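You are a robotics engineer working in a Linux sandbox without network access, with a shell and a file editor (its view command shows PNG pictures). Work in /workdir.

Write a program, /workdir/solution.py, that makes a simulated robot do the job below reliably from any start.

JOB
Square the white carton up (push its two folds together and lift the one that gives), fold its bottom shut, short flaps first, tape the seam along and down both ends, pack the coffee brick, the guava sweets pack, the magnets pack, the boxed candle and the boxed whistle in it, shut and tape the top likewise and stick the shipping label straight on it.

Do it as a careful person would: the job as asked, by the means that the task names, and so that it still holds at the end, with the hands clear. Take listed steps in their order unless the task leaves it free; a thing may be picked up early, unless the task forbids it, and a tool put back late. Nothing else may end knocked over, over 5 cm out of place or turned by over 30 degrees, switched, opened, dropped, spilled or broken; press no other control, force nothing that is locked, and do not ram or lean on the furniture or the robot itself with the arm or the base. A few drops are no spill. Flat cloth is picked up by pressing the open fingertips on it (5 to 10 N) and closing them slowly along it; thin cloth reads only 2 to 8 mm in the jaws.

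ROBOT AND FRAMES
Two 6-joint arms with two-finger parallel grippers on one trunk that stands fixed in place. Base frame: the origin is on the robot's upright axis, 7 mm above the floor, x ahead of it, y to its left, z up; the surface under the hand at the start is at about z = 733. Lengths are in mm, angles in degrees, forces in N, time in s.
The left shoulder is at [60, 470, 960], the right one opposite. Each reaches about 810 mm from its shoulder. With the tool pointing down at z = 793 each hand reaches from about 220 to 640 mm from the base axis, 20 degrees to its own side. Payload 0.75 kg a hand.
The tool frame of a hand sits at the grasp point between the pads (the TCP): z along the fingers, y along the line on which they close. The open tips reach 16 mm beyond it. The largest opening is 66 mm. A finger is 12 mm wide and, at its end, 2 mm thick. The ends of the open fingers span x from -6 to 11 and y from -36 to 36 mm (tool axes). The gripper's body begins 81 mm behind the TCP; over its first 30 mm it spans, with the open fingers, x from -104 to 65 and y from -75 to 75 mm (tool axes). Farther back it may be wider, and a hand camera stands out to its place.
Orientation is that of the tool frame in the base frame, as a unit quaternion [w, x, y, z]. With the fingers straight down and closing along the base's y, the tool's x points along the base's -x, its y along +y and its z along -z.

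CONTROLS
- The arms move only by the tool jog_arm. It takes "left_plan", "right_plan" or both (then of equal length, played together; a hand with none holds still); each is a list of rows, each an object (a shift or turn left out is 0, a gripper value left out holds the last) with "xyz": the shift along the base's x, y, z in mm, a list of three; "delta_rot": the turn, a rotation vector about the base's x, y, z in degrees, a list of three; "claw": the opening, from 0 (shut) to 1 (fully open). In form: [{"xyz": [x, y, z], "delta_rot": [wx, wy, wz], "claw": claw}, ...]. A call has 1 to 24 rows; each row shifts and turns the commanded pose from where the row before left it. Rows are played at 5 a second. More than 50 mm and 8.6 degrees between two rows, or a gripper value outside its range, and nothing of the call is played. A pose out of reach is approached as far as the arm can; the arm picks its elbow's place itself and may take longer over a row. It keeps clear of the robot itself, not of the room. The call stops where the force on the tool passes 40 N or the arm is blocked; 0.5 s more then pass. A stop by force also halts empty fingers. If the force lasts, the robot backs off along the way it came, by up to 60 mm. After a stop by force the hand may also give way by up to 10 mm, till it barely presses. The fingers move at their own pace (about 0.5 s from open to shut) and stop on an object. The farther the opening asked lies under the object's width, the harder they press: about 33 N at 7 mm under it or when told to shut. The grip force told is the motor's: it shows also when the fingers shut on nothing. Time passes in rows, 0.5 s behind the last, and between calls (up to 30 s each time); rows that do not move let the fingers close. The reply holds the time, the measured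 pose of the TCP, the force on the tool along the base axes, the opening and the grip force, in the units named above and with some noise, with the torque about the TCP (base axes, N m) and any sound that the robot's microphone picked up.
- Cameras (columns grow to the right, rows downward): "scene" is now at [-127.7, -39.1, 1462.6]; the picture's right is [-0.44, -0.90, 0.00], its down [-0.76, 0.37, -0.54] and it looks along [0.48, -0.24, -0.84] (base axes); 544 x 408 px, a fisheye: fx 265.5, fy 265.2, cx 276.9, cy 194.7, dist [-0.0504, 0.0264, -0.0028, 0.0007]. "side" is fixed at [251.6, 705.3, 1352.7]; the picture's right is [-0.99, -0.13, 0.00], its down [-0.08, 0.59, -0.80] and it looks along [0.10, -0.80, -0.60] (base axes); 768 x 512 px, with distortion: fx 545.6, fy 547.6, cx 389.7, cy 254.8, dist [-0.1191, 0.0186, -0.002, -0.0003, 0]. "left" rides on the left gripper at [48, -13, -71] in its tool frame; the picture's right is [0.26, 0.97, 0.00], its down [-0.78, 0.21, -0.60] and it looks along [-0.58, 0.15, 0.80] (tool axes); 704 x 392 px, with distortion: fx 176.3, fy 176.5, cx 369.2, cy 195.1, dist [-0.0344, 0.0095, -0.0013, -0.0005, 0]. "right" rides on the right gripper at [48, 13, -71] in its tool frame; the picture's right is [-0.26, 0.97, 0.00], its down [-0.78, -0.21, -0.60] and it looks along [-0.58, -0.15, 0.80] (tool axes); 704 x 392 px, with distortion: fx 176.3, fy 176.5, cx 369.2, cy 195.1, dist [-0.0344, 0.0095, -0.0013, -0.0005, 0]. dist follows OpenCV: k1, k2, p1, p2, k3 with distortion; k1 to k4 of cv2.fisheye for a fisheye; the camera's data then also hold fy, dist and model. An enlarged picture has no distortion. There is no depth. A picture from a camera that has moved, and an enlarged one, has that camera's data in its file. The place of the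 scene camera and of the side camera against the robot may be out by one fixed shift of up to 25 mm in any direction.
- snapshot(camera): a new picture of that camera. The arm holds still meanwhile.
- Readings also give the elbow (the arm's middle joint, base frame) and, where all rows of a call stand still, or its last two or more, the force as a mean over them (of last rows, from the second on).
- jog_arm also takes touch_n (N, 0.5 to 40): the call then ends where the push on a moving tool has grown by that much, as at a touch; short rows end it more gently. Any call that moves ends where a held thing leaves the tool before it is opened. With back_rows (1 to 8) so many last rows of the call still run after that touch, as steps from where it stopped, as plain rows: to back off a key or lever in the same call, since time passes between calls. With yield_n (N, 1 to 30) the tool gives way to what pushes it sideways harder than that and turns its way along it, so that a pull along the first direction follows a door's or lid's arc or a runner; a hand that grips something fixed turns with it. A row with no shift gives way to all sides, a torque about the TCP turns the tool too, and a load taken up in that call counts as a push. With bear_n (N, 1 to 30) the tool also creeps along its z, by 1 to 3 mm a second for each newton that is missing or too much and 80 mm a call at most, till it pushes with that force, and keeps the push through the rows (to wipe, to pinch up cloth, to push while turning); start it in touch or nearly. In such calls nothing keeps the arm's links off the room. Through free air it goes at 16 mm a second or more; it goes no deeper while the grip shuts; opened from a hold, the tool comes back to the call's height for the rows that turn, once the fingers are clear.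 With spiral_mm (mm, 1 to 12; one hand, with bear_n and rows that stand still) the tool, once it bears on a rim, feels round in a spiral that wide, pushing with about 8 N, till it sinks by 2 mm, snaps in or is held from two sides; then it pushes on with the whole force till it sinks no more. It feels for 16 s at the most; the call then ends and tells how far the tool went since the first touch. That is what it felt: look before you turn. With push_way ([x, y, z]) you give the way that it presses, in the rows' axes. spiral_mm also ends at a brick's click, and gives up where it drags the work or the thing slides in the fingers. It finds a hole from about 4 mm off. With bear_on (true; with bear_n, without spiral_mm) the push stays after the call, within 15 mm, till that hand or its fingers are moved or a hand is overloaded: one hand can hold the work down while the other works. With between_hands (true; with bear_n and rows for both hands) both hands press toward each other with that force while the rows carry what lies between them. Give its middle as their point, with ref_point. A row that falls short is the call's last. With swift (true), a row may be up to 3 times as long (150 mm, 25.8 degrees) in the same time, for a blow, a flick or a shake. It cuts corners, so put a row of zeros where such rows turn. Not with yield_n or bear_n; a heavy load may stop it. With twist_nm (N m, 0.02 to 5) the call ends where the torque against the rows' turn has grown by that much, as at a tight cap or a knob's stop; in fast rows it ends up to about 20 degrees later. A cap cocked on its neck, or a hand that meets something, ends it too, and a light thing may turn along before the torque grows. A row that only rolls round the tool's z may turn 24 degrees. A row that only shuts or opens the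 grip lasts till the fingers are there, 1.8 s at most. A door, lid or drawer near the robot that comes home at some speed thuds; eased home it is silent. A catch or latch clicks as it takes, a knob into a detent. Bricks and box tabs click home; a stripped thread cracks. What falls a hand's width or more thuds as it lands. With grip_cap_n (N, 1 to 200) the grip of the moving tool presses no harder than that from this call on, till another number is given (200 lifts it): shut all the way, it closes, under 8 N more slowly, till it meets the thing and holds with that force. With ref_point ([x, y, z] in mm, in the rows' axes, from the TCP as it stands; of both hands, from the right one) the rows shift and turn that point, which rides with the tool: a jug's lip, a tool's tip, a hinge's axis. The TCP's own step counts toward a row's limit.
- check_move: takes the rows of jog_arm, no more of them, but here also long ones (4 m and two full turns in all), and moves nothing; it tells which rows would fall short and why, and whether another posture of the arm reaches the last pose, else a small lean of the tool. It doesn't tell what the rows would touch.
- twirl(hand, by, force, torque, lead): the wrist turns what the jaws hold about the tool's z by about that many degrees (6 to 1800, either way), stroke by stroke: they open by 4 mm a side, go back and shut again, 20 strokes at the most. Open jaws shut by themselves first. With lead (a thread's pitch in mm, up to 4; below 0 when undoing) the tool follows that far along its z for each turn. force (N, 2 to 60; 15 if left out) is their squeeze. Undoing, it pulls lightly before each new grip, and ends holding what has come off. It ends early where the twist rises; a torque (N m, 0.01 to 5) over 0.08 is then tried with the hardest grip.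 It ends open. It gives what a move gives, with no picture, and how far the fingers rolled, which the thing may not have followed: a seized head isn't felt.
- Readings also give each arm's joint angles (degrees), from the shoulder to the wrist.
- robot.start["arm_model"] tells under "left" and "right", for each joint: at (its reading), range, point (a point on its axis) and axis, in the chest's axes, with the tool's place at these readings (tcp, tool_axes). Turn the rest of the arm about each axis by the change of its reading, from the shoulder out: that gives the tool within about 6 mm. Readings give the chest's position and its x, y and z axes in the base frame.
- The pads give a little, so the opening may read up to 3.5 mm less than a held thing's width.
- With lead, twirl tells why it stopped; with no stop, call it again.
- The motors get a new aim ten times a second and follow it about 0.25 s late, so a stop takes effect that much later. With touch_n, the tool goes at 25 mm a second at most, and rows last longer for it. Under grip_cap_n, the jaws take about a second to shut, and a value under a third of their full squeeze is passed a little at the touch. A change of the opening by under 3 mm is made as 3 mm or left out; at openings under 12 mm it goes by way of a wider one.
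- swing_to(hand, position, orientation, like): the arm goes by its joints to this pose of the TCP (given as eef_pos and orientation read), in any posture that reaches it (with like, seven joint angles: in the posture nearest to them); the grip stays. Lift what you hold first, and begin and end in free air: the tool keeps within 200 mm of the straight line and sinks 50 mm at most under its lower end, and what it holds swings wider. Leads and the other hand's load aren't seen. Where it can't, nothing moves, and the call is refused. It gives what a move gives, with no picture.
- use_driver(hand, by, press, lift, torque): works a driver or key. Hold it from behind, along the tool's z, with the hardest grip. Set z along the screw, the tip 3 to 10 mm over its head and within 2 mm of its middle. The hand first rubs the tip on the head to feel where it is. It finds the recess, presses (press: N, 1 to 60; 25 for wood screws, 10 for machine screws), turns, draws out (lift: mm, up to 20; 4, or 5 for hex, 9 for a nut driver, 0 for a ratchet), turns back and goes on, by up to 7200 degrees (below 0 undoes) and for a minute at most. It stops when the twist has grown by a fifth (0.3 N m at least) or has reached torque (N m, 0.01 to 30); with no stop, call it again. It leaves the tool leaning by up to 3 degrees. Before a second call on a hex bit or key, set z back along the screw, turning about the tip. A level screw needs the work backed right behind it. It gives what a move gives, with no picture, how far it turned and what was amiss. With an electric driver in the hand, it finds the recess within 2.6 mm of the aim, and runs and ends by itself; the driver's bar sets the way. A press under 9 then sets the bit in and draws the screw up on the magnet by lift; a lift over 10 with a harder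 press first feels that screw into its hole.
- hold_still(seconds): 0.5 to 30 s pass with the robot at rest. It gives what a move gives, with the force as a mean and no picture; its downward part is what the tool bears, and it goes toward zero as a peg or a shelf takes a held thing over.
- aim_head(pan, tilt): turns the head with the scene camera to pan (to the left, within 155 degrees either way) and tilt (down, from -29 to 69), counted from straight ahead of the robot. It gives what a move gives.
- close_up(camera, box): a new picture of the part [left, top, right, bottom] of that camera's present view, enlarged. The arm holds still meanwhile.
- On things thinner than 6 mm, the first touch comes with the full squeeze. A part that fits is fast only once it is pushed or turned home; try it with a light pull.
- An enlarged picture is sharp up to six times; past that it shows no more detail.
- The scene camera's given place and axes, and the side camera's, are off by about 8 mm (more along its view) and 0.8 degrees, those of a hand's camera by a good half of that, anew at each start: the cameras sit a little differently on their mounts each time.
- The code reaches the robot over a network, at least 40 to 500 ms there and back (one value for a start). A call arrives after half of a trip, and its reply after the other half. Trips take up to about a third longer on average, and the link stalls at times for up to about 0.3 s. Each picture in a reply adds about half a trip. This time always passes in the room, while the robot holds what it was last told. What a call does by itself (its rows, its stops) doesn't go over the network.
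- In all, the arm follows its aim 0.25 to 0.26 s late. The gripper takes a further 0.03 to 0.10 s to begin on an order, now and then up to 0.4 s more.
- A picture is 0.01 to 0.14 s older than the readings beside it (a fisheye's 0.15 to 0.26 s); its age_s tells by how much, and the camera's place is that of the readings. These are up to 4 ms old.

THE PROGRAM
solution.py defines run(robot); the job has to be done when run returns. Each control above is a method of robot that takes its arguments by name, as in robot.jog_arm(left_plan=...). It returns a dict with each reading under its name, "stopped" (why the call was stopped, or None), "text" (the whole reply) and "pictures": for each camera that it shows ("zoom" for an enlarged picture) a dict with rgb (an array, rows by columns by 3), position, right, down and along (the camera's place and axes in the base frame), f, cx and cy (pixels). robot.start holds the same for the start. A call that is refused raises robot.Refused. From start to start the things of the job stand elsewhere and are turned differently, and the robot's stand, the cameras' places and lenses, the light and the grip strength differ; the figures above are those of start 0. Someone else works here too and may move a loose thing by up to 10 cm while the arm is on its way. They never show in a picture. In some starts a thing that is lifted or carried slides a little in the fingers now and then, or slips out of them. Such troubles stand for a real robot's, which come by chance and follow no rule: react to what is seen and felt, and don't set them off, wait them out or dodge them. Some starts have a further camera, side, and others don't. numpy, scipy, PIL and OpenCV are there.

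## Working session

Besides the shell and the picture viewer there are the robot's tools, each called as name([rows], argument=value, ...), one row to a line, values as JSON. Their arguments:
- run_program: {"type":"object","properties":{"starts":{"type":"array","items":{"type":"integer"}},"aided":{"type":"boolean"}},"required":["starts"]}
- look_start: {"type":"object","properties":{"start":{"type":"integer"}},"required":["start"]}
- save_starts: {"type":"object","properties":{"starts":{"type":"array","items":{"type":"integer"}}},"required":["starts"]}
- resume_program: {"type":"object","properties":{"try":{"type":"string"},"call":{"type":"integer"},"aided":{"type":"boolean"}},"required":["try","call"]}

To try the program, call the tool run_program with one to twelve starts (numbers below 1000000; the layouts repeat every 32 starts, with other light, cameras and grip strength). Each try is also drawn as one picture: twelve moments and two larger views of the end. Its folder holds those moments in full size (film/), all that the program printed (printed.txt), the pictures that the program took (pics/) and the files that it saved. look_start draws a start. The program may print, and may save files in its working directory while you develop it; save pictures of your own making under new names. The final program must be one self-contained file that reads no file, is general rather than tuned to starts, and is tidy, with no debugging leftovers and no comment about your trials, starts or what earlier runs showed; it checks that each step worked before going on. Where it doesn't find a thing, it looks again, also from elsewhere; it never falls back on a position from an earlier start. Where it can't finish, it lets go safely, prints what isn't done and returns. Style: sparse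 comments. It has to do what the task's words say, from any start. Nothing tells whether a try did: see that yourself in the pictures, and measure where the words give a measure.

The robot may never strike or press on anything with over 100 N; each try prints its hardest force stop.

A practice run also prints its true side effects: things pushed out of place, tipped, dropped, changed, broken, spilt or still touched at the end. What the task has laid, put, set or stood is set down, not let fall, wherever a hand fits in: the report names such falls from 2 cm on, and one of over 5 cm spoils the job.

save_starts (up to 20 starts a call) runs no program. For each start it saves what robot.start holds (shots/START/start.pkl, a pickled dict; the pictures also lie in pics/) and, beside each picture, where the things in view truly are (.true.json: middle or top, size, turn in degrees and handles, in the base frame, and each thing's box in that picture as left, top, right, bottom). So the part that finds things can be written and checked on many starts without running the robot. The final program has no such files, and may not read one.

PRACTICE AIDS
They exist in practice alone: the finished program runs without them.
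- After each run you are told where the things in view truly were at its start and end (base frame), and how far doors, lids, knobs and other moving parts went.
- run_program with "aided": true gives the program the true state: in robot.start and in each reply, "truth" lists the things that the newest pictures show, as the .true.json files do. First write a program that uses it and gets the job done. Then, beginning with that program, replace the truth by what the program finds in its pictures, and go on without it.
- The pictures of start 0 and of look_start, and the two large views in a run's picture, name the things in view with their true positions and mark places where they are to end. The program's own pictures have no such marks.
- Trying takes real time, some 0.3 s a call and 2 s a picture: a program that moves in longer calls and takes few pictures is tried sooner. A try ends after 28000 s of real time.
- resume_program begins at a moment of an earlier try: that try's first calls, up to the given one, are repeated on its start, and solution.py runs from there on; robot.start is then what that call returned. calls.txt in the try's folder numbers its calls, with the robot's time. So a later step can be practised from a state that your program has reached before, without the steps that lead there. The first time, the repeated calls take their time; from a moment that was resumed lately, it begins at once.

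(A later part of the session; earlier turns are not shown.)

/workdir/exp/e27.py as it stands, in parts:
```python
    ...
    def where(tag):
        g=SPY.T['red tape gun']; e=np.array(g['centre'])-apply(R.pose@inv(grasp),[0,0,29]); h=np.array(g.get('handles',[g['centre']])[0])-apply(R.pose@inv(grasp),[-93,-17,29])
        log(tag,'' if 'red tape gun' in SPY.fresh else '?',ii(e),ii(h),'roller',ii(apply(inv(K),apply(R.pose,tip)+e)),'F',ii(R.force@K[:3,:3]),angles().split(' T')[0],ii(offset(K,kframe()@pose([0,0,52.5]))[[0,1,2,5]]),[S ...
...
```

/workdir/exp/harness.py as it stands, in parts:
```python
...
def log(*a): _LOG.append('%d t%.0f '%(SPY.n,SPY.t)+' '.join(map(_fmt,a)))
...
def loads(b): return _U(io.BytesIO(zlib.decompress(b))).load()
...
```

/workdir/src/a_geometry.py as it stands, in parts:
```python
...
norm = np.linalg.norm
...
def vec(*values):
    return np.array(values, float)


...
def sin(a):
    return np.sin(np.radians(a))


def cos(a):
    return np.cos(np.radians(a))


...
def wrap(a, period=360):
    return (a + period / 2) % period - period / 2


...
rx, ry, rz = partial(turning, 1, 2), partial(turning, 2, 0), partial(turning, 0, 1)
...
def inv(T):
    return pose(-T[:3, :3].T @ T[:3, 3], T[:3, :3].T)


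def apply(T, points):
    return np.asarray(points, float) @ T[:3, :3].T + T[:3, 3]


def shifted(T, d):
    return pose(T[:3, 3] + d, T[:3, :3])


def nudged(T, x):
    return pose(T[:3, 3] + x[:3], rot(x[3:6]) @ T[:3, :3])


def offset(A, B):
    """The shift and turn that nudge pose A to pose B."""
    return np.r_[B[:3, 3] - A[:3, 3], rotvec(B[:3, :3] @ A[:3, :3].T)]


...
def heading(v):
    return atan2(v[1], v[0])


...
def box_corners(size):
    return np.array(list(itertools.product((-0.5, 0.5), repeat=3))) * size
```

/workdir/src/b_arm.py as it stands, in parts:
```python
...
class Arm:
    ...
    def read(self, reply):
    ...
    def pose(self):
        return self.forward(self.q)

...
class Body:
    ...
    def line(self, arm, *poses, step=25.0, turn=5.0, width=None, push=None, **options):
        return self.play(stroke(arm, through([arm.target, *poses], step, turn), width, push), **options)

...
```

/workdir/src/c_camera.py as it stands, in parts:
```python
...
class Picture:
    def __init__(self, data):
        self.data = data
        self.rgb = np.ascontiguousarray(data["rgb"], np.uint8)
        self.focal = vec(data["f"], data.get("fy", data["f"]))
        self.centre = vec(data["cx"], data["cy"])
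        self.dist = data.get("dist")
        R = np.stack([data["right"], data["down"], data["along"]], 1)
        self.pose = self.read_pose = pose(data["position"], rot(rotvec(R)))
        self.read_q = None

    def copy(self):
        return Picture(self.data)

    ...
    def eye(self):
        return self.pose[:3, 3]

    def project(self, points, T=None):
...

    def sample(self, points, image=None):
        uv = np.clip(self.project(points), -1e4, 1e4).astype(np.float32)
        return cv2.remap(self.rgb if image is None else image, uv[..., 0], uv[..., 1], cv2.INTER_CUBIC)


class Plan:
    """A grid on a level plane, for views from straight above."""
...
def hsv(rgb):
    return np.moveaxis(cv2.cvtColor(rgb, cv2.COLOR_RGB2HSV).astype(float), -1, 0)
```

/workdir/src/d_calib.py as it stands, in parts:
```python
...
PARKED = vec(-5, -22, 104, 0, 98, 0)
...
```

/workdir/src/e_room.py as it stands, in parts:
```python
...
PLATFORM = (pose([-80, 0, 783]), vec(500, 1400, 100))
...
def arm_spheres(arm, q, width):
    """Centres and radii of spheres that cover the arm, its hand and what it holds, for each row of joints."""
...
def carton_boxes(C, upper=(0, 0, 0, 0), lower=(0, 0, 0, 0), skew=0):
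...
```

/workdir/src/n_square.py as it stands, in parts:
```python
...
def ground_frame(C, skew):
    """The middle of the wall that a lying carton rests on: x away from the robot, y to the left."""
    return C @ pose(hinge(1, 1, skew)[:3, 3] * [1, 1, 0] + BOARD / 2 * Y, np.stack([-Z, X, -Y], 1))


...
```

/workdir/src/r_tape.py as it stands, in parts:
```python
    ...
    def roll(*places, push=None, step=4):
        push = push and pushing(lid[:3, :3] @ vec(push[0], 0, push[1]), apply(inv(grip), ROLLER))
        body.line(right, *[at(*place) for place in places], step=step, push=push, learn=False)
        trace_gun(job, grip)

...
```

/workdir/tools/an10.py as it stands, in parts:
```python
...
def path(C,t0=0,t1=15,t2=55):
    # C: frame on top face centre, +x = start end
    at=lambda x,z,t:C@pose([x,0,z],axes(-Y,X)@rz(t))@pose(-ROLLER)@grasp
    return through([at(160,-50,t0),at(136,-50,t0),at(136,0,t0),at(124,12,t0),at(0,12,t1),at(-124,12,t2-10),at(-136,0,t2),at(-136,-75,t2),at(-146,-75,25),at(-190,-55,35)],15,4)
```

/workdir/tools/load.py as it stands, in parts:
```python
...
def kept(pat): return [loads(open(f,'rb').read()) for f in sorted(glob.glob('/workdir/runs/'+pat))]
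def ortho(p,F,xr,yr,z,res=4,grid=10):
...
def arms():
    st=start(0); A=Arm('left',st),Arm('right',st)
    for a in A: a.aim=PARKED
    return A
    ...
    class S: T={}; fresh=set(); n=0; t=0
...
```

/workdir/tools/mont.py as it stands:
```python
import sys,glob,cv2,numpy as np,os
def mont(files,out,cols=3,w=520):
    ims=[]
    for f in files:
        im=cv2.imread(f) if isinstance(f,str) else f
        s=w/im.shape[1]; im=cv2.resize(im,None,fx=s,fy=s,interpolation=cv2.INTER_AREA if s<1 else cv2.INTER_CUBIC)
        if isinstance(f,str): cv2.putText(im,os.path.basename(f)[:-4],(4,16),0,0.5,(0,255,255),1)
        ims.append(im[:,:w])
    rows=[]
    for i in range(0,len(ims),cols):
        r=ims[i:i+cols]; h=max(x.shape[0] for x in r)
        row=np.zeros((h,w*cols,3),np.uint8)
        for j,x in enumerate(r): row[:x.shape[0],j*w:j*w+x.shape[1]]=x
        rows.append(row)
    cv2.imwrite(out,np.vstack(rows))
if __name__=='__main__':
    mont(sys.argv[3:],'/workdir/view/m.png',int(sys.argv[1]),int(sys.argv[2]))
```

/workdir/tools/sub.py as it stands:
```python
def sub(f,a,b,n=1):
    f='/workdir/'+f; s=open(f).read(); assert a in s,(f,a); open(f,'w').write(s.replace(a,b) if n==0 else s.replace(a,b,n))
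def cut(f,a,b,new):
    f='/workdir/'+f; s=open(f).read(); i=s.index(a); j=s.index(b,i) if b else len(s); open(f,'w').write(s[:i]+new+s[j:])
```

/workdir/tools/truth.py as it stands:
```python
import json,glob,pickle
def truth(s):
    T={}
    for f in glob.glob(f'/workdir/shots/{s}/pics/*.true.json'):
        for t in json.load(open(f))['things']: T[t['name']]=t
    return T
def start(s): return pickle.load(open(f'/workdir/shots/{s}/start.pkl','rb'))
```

View /workdir/view/m.png

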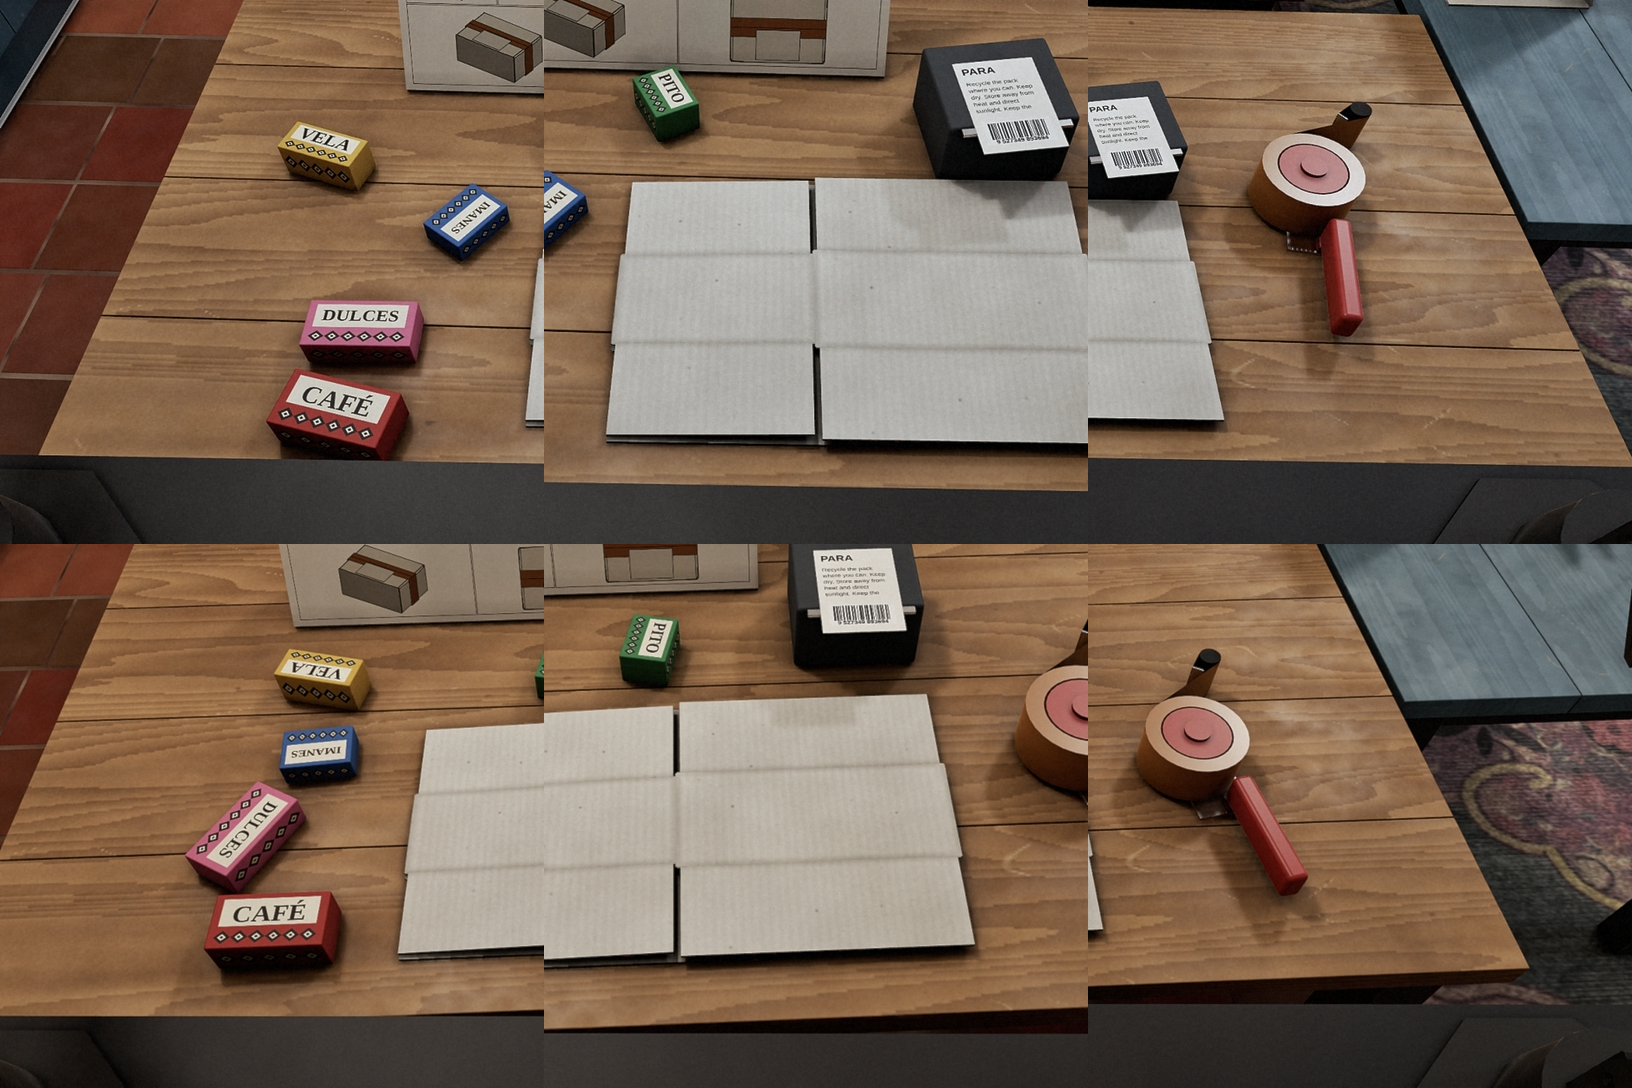

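```bash
cd /workdir && cat > /tmp/t.py <<'EOF'
exec(open('/workdir/tools/load.py').read())
rows=[]
for s in range(32):
    st=start(s); T=truth(s); z=T['shipping label']['centre'][2]-75; out=[]
    for cam in('scene','left'):
        p=Picture(st['pictures'][cam]); pl=Plan(z,(250,-400),(700,300),3); v=p.sample(pl.points); h,sa,va=hsv(v)
        wood=np.median(v[(h>=7)&(h<=21)&(sa>70)&(va>45)],0); g=v[(sa<60)&(va>100)]; white=np.median(g,0)
        out+=[*wood,*white]
    rows.append(out)
r=np.array(rows)
for k in(0,3,6,9): c=r[:,k:k+3]; print('G',c[:,1].min(),c[:,1].max(),'R/G',np.percentile(c[:,0]/c[:,1],[0,50,100]),'B/G',np.percentile(c[:,2]/c[:,1],[0,50,100]))
for k in(0,6): c=r[:,k:k+3]/r[:,k+3:k+6]; print('wood/white',np.percentile(c[:,1],[0,50,100]),np.percentile(c[:,0]/c[:,1],[0,50,100]),np.percentile(c[:,2]/c[:,1],[0,50,100]))
(sc,table),T=kept('047_start4/kp_*scenes*')[0]; print(T.keys())
st,TT=loads(open(glob.glob('/workdir/runs/047_start4/ck_cal*')[0],'rb').read()); g=TT['red tape gun']; G=pose([*g['centre'][:2],table],rz(g['yaw']))
a=ortho(sc[2],G,(-170,170),(-90,90),54,2.5,10)
o,T=kept('077*/kp_*gun*')[1]; o2,T=kept('080*/kp_0440_gun*')[0]
f=lambda o:cv2.resize(o[0][0].rgb[...,::-1],(450,450))
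cv2.imwrite('/workdir/view/m.png',np.hstack([a,f(o),f(kept('080*/kp_0396_gun*')[0][0])]))
EOF
python3 /tmp/t.py
```

```text
G 87.0 126.0 R/G [1.29 1.36 1.47] B/G [0.67 0.68 0.74]
G 164.0 218.0 R/G [1.   1.04 1.1 ] B/G [0.91 0.94 1.02]
G 90.0 157.0 R/G [1.27 1.37 1.44] B/G [0.65 0.69 0.72]
G nan nan R/G [nan nan nan] B/G [nan nan nan]
wood/white [0.51 0.56 0.6 ] [1.29 1.32 1.34] [0.71 0.73 0.74]
wood/white [nan nan nan] [nan nan nan] [nan nan nan]
dict_keys(['red tape gun', 'coffee brick', 'magnets pack', 'boxed whistle', 'boxed candle', 'shipping label', 'inside', 'guava sweets pack'])
numpy/_core/fromnumeric.py:3860: RuntimeWarning: Mean of empty slice.
  return _methods._mean(a, axis=axis, dtype=dtype,
numpy/_core/_methods.py:136: RuntimeWarning: invalid value encountered in divide
  ret = um.true_divide(
```

View /workdir/view/m.png

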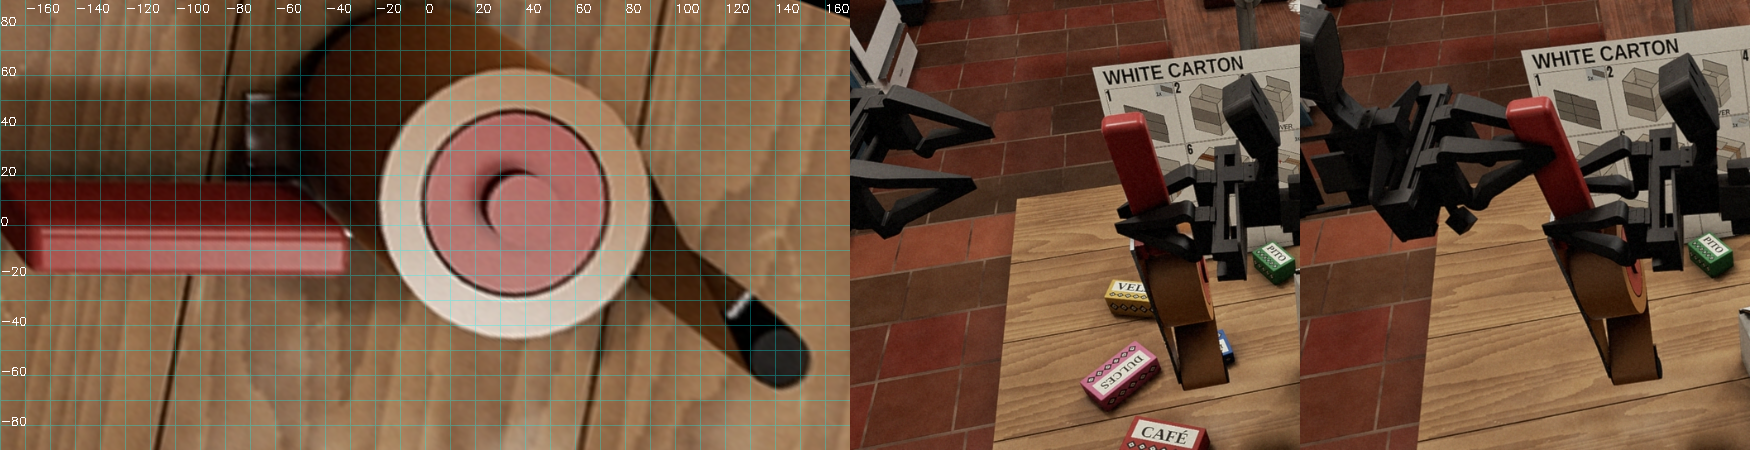

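```bash
cd /workdir && cat > src/f_fit.py <<'EOF'
# ---------------------------------------------------------------- fitting shapes to pictures

WOOD = vec(1.32, 1, 0.73)
HUES = {"red": (0, 11, 0.3), "pink": (328, 15, 0.3), "blue": (212, 25, 0.3), "green": (135, 40, 0.3), "yellow": (46, 8, 0.5),
        "wood": (28, 9, 0.2), "tape": (25, 9, 0.68)}


def ramp(value, width):
    return np.clip(0.5 + value / width, 0, 1)


def likeness(rgb, colour):
    """From 0 to 1, for colours balanced so that the table's wood is WOOD."""
    h, s, v = np.moveaxis(cv2.cvtColor(np.float32(rgb), cv2.COLOR_RGB2HSV), -1, 0)
    if colour in HUES:
        hue, within, least = HUES[colour]
        return ramp(within - np.abs(wrap(h - hue)), 5) * ramp(s - least, 0.12) * ramp(v - 0.14, 0.08)
    return {"grey": ramp(0.3 - s, 0.2) * ramp(v - 0.4, 0.3), "white": ramp(0.2 - s, 0.15) * ramp(v - 1, 0.4),
            "black": ramp(0.75 - v - 0.7 * s, 0.25)}[colour]


class Solid:
    """A prism over a convex outline, with its edges cut into short pieces."""

    def __init__(self, outline, low, high, colour, piece=16.0):
        outline = np.float32(outline)
        outline = np.c_[cv2.convexHull(outline)[:, 0], np.zeros(len(cv2.convexHull(outline)))]
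        following = np.roll(outline, -1, 0)
        outward = np.cross(following - outline, Z)
        outward /= norm(outward, axis=1)[:, None]
        self.colour = colour
        self.normals, self.levels = np.r_[outward, [Z, -Z]], np.r_[(outward * outline).sum(1), high, -low]
        edges = [(a + z * Z, b + z * Z) for z in (low, high) for a, b in zip(outline, following)]
        edges += [(a + low * Z, a + high * Z) for a in outline]
        cuts = [np.linspace(a, b, int(np.ceil(norm(b - a) / piece)) + 1) for a, b in edges if norm(b - a) > 5]
        self.pieces = np.concatenate([np.stack([c[:-1], c[1:]], 1) for c in cuts])

    def hit(self, T, eye, rays):
        """How far along each ray it is met, and on which face."""
        slopes = rays @ (T[:3, :3] @ self.normals.T) + 1e-9
        t = (self.levels - self.normals @ apply(inv(T), eye)) / slopes
        entering = np.where(slopes < 0, t, -np.inf)
        first = entering.max(-1)
        return np.where((first > 0) & (first <= np.where(slopes > 0, t, np.inf).min(-1)), first, 9.0), entering.argmax(-1)


def block(size, colour, middle=(0, 0, 0), piece=16.0):
    corners = box_corners(size) + middle
    return Solid(corners[::2, :2], corners[0, 2], corners[1, 2], colour, piece)


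def circle(x, y, radius, corners=24):
    return [(x + radius * cos(a), y + radius * sin(a)) for a in np.arange(corners) * 360 / corners]


def edge_evidence(picture, solids, poses, reach):
    """The pieces of edge in view (solid, place on it, normal in the picture), and how well each shows at each offset."""
    owner = np.concatenate([[k] * len(s.pieces) for k, s in enumerate(solids)])
    local = np.concatenate([s.pieces for s in solids])
    ends = np.concatenate([apply(T, s.pieces) for s, T in zip(solids, poses)])
    rays = ends.mean(1) - picture.eye
    uv = picture.project(ends)
    keep = (norm(uv[:, 1] - uv[:, 0], axis=1) > 3) & np.all((uv > 4) & (uv < vec(*picture.rgb.shape[1::-1]) - 5), (1, 2))
    keep &= ~picture.hidden(ends.mean(1))
    for s, T in zip(solids, poses):
        keep[keep] = s.hit(T, picture.eye, rays[keep])[0] > 1 - 1.5 / norm(rays[keep], axis=1)
    owner, local, ends, rays, uv = [a[keep] for a in (owner, local, ends, rays, uv)]
    across = np.cross(ends[:, 1] - ends[:, 0], rays)
    across *= 0.8 / norm(across, axis=1)[:, None]
    depth, face = np.swapaxes([s.hit(T, picture.eye, np.stack([rays - across, rays + across])) for s, T in zip(solids, poses)], 0, 1)
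    front = depth.argmin(0)
    faces = np.concatenate([s.normals @ T[:3, :3].T for s, T in zip(solids, poses)])
    facing = faces[np.cumsum([0] + [len(s.normals) for s in solids])[front] + np.take_along_axis(face, front[None], 0)[0].astype(int)]
    depth = depth.min(0)
    colours = np.where(depth < 9, np.array([s.colour for s in solids])[front], "")
    keep = (colours[0] != colours[1]) | ((facing[0] * facing[1]).sum(1) < 0.85) | (np.abs(depth[0] - depth[1]) > 0.005)
    if not keep.any():
        return None
    normal = (uv[:, 1] - uv[:, 0])[:, ::-1] * [1, -1]
    normal *= (np.sign((normal * (picture.project(ends[:, 0] + across) - uv[:, 0])).sum(1)) / norm(normal, axis=1))[:, None]
    along = np.linspace(uv[keep, 0], uv[keep, 1], 7)[1:-1, :, None] + normal[keep, None] * np.arange(-reach - 5, reach + 6)[:, None]
    strips = np.mean([cv2.remap(picture.balanced, np.float32(a), None, cv2.INTER_LINEAR, borderMode=cv2.BORDER_REPLICATE) for a in along], 0)
    light = np.log(strips + 0.15)
    contrast = norm(light[:, 6:-4] - light[:, 4:-6], axis=2)
    evidence = contrast / (contrast + 0.25)
    for colour in set(colours.ravel()) - {""}:
        sums = np.cumsum(likeness(strips, colour), 1)
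        rise = (sums[:, 9:-1] - sums[:, 5:-5] - sums[:, 4:-6] + sums[:, :-10]) / 4
        evidence += 0.7 * np.maximum(rise * (1.0 * (colours[1, keep] == colour) - (colours[0, keep] == colour))[:, None], -0.2)
    return owner[keep], local[keep].mean(1), normal[keep], np.float32(evidence)


def fit(pictures, solids, model, spread, start=None):
    """The values, near 0 by their spread, for which model() poses the solids as the pictures show them.

    Returns them with the number of pieces of edge that bear them out, and the number in view."""
    random = np.random.default_rng(0)
    spread = vec(*spread)
    x, found = np.zeros(len(spread)) if start is None else start / spread, np.zeros(0)
    for width, reach, smooth in ((1, 60, 2.5), (0.4, 24, 1.5), (0.12, 8, 0.7)):
        poses = np.array([model(spread * (x + d)) for d in np.r_[[0 * x], 0.01 * np.eye(len(x))]])
        slopes, rows = [], []
        for picture in pictures:
            seen = edge_evidence(picture, solids, poses[0], reach)
            if seen:
                owner, local, normal, evidence = seen
                uv = picture.project((poses[:, owner, :3, :3] @ local[..., None])[..., 0] + poses[:, owner, :3, 3])
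                slopes.append(((uv[1:] - uv[0]) * normal).sum(2) / 0.01)
                rows.append(evidence)
        if not rows:
            return spread * x, 0, 0
        slopes, rows = np.hstack(slopes), np.vstack(rows)

        def read(rows, steps):
            columns = np.float32(steps @ slopes + reach)
            return cv2.remap(rows, columns, 0 * columns + np.arange(len(rows), dtype=np.float32), cv2.INTER_LINEAR)

        best, steps = 0 * x, width * random.normal(size=(1500, len(x)))
        for k in range(9):
            scores = read(cv2.GaussianBlur(rows, (31, 1), smooth * max(2 - k / 3, 1)), steps).sum(1) - 0.5 * ((x + steps) ** 2).sum(1)
            elite = steps[np.argsort(-scores)[:40]]
            best, (a, b, c) = elite[0], elite[random.integers(40, size=(3, 400))]
            steps = np.r_[elite, [0 * x], a + (0.6 * (b - c) + 0.03 * width * random.normal(size=a.shape)) * (random.random(a.shape) < 0.8)]
        x, found = x + best, read(cv2.dilate(rows, np.ones((1, 3))), best[None])[0]
    return spread * x, int((found > 0.55).sum()), len(found)


def candidates(pictures, z, colour, outlines, turns, count=3):
    """The poses on a level at which a flat pattern best covers a colour, and little around it does."""
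    plan, half = Plan(z, cell=4.0), int(max(norm(outline, axis=1).max() for outline in outlines) / 4) + 6
    sights = [picture.sample(plan.points, np.dstack([likeness(picture.balanced, colour), np.ones(picture.rgb.shape[:2], np.float32)]))
              * ~picture.hidden(plan.points)[..., None] for picture in pictures]
    shown, seen = np.moveaxis(np.sum(sights, 0), 2, 0)
    signs, scores = np.float32((shown - 0.3 * seen) / np.maximum(seen, 1)), []
    for turn in turns:
        pattern = np.zeros((2 * half + 1,) * 2, np.float32)
        for outline in outlines:
            cv2.fillConvexPoly(pattern, cv2.convexHull(np.int32(np.round(outline @ rz(turn)[:2, :2].T / 4 + half)[:, ::-1].copy())), 1)
        scores.append(cv2.filter2D(signs, -1, (1.7 * pattern - 0.7 * cv2.dilate(pattern, np.ones((9, 9)))) / pattern.sum()))
    score, best, found = np.max(scores, 0), np.argmax(scores, 0), []
    for _ in range(count):
        cell = np.unravel_index(score.argmax(), score.shape)
        found.append((score[cell], pose(plan.points[cell], rz(turns[best[cell]]))))
        cv2.circle(score, cell[::-1], half // 2 + 4, -1, -1)
    return found
EOF
cat > src/g_sight.py <<'EOF'
# ---------------------------------------------------------------- finding the things

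THINGS = {"coffee brick": ((100, 55, 36), "red"), "guava sweets pack": ((100, 50, 30), "pink"), "boxed candle": ((85, 40, 38), "yellow"),
          "boxed whistle": ((60, 45, 34), "green"), "magnets pack": ((70, 50, 24), "blue")}
GUN_SOLIDS = [block((127, 20.5, 31), "red", (-88, -17, 29), 11), Solid(circle(36, 8, 54.5), 5, 54, "tape"),
              Solid(circle(36, 8, 37.5), 53, 54.3, "red"), Solid(circle(141, -52, 12, 10), 54, 58, "black"),
              Solid(circle(141, -52, 12.5, 10) + [(75, -25), (80, 0)], 5, 53, "tape")]
LABEL_SOLIDS = [block((114, 76, 0.4), "white", piece=12)]
CARTON_SOLIDS = [block(size, "grey", piece=28) for _, size in carton_boxes(np.eye(4))]


def rectangle(size, middle=(0, 0)):
    return box_corners([*size[:2], 0])[::2, :2] + middle


def fit_pose(pictures, solids, T, spread, pivot=np.eye(4)):
    """The pose near T of a rigid thing; the spread is that of shifts and turns along the axes of its pivot."""
    def model(x):
        return [T @ pivot @ nudged(np.eye(4), x) @ inv(pivot)] * len(solids)
    x, found, seen = fit(pictures, solids, model, spread)
    return model(x)[0], found, seen


def on_table(shift, turn):
    return shift, shift, 0.7, 0.2, 0.2, turn


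def best_fit(fits):
    return max(fits, key=lambda f: f[-2] - 0.45 * f[-1])


def sure(found, seen, least=12):
    return found >= max(least, 0.6 * seen)


def fit_carton(pictures, C, skew, upper, lower, shift=14, turn=4, bend=5):
    """Pose, skew and upper folds of the carton on the table near these."""
    lying = abs(C[2, 2]) < 0.5

    def state(x):
        T = C @ ground_frame(np.eye(4), skew) @ inv(ground_frame(np.eye(4), skew + x[4])) if lying else C
        return nudged(T, vec(*x[:3], 0, 0, x[3])), skew + x[4], upper + x[5:]

    def model(x):
        T, skew, upper = state(x)
        return [T for T, _ in carton_boxes(T, upper, lower, skew)]

    loose = np.where((upper > 15) & (upper < 87), bend, 1.0) if skew < 80 else [0.1] * 4
    x, found, seen = fit(pictures, CARTON_SOLIDS, model, [shift, shift, 1, turn, 0.1 if skew > 85 else bend if lying else 1.5, *loose])
    return *state(x), found, seen


def find_flat_carton(pictures, table):
    guesses = candidates(pictures, table + 10, "white", [rectangle((414, 270))], range(45, 136, 5), 1)
    return best_fit(fit_carton(pictures, pose([*T[:2, 3], table + 7], T[:3, :3] @ rx(-90)), FLAT, np.zeros(4), np.zeros(4)) for _, T in guesses)


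def find_gun(pictures, table):
    guesses = candidates(pictures, table + 48, "red", [rectangle((128, 28), (-88, -17)), np.array(circle(36, 8, 37))], range(0, 360, 10))
    return best_fit(fit_pose(pictures, GUN_SOLIDS, shifted(T, -48 * Z), on_table(8, 5)) for _, T in guesses)


def find_label(pictures, table):
    guesses = candidates(pictures, table + 50, "black", [rectangle((150, 26), (0, y)) for y in (-54, 54)], range(-60, 61, 10), 4)
    return best_fit(fit_pose(pictures, LABEL_SOLIDS, T @ pose([-20, 0, 25]), on_table(14, 10)) for _, T in guesses)


def find_thing(pictures, table, size, colour):
    guesses = candidates(pictures, table + size[2] / 2, colour, [rectangle(size + 14)], range(0, 180, 15), 2)
    return best_fit(fit_pose(pictures, [block(size, colour, piece=12)], T @ pose(R=rz(turn)), on_table(7, 14))
                    for _, T in guesses for turn in (0, -35, 35, 90))
EOF
python3 - <<'EOF'
import sys; sys.path.insert(0,'/workdir/tools')
from sub import *
sub('src/c_camera.py','''        self.read_q = None
''','''        self.read_q = None
        self.balanced = self.spheres = None
        self.boxes = []
''')
sub('src/c_camera.py','''    def sample(''','''    def hidden(self, points):
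        """Which points lie behind the robot or another thing."""
        rays = points.reshape(-1, 3) - self.eye
        length = norm(rays, axis=1)[:, None]
        centres, radii = self.spheres[0] - self.eye, self.spheres[1]
        distance = norm(centres, axis=1)
        along = np.float32(rays / length) @ np.float32(centres.T)
        hidden = ((along > np.sqrt(np.abs(distance**2 - radii**2))) & (along + radii / 2 < length) & (distance > radii + 12)).any(1)
        for T, size in self.boxes:
            hidden |= block(size, "", piece=9999).hit(T, self.eye, rays)[0] < 0.995
        return hidden.reshape(points.shape[:-1])

    def sample(''')
EOF
cat > tools/vis.py <<'EOF'
exec(open('/workdir/tools/load.py').read())
def woodof(ps):
    v=np.concatenate([p.rgb.reshape(-1,1,3) for p in ps]); h,s,l=hsv(v); return np.median(v[(h>=10)&(h<=20)&(s>70)&(s<170)&(l>60)],0)
AL,AR=arms()
def prep(p,wood,ql=PARKED,qr=PARKED,wl=66,wr=66,boxes=()):
    p.balanced=np.float32(p.rgb*WOOD/wood); a,b=arm_spheres(AL,ql,wl),arm_spheres(AR,qr,wr); p.spheres=(np.r_[a[0][0],b[0][0]],np.r_[a[1],b[1]]); p.boxes=[PLATFORM,*boxes]; return p
def overlay(p,sets,k=1,crop=None,text=''):
    im=cv2.resize(p.rgb[...,::-1],None,fx=k,fy=k,interpolation=cv2.INTER_CUBIC)
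    for solids,poses in sets:
        e=edge_evidence(p,solids,poses,2)
        if e:
            P=np.array(poses)[e[0]]; uv=p.project((P[:,:3,:3]@e[1][...,None])[...,0]+P[:,:3,3])
            for u,n,v in zip(uv,e[2],e[3][:,1:4].max(1)):
                t=n[::-1]*[1,-1]*2.5; cv2.line(im,tuple(np.int32(((u-t+.5)*k-.5)*16)),tuple(np.int32(((u+t+.5)*k-.5)*16)),(0,255,0) if v>.55 else (255,0,255),1,cv2.LINE_AA,4)
    cv2.putText(im,text,(3,14),0,.5,(0,255,255)); return im
def sheet(ims,n,name='m'):
    h,w=max(i.shape[0] for i in ims),max(i.shape[1] for i in ims); ims=[cv2.copyMakeBorder(i,0,h-i.shape[0],0,w-i.shape[1],0) for i in ims]; ims+=[ims[0]*0]*(-len(ims)%n)
    cv2.imwrite(f'/workdir/view/{name}.png',np.vstack([np.hstack(ims[i:i+n]) for i in range(0,len(ims),n)]))
def d2(T,t,add=0,per=180): return '(%.1f %.1f %.1f)'%(*(T[:2,3]-t['centre'][:2]),wrap(heading(T[:3,0])-t['yaw']-add,per))
EOF
cat > /tmp/t.py <<'EOF'
exec(open('/workdir/tools/vis.py').read())
ims=[]
for r in('008_start25','011_start12','040_start16','047_start1','047_start22','047_start4'):
    (sc,table),_=kept(r+'/kp_*scenes*')[0]; T={**truth(int(r.split('start')[1])),**_}; w=woodof(sc); sc=[prep(p,w) for p in sc]; t0=time.time(); S=[]
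    C,sk,up,f,n=find_flat_carton(sc,table); print(r,'carton',d2(ground_frame(C,sk),T['white carton'],90),f,n,end=' '); S.append((CARTON_SOLIDS,[b[0] for b in carton_boxes(C,skew=sk)]))
    G,f,n=find_gun(sc,table); print('gun',d2(G,T['red tape gun'],0,360) if 'red tape gun' in T else '',f,n,end=' '); S.append((GUN_SOLIDS,[G]*5))
    G,f,n=find_label(sc,table); print('label',d2(G,T['shipping label'],90,360),f,n); S.append((LABEL_SOLIDS,[G]))
    for k,(size,col) in THINGS.items():
        G,f,n=find_thing(sc,table,vec(*size),col); print('  ',col,d2(G,T[k]),f,n,end=''); S.append(([block(size,col,piece=12)],[G]))
    print(' %.1fs'%(time.time()-t0))
    if r[:3]=='011': ims+=[overlay(p,S) for p in sc]
sheet(ims,3)
EOF
python3 /tmp/t.py
```

```text
Traceback (most recent call last):
  File "/tmp/t.py", line 5, in <module>
    C,sk,up,f,n=find_flat_carton(sc,table); print(r,'carton',d2(ground_frame(C,sk),T['white carton'],90),f,n,end=' '); S.append((CARTON_SOLIDS,[b[0] for b in carton_boxes(C,skew=sk)]))
                ~~~~~~~~~~~~~~~~^^^^^^^^^^
  File "/workdir/src/g_sight.py", line 55, in find_flat_carton
    return best_fit(fit_carton(pictures, pose([*T[:2, 3], table + 7], T[:3, :3] @ rx(-90)), FLAT, np.zeros(4), np.zeros(4)) for _, T in guesses)
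  File "/workdir/src/g_sight.py", line 29, in best_fit
    return max(fits, key=lambda f: f[-2] - 0.45 * f[-1])
  File "/workdir/src/g_sight.py", line 55, in <genexpr>
    return best_fit(fit_carton(pictures, pose([*T[:2, 3], table + 7], T[:3, :3] @ rx(-90)), FLAT, np.zeros(4), np.zeros(4)) for _, T in guesses)
                    ~~~~~~~~~~^^^^^^^^^^^^^^^^^^^^^^^^^^^^^^^^^^^^^^^^^^^^^^^^^^^^^^^^^^^^^^^^^^^^^^^^^^^^^^^^^^^^^^^^^^^^^
  File "/workdir/src/g_sight.py", line 49, in fit_carton
    x, found, seen = fit(pictures, CARTON_SOLIDS, model, [shift, shift, 1, turn, 0.1 if skew > 85 else bend if lying else 1.5, *loose])
                     ~~~^^^^^^^^^^^^^^^^^^^^^^^^^^^^^^^^^^^^^^^^^^^^^^^^^^^^^^^^^^^^^^^^^^^^^^^^^^^^^^^^^^^^^^^^^^^^^^^^^^^^^^^^^^^^^^^
  File "/workdir/src/f_fit.py", line 107, in fit
    uv = picture.project((poses[:, owner, :3, :3] @ local[..., None])[..., 0] + poses[:, owner, :3, 3])
                         ~~~~~~~~~~~~~~~~~~~~~~~~~~~~~~~~~~~~~~~~~~~~~~~~~~~~~^~~~~~~~~~~~~~~~~~~~~~~~
ValueError: operands could not be broadcast together with shapes (10,9,3) (9,10,3) 
```

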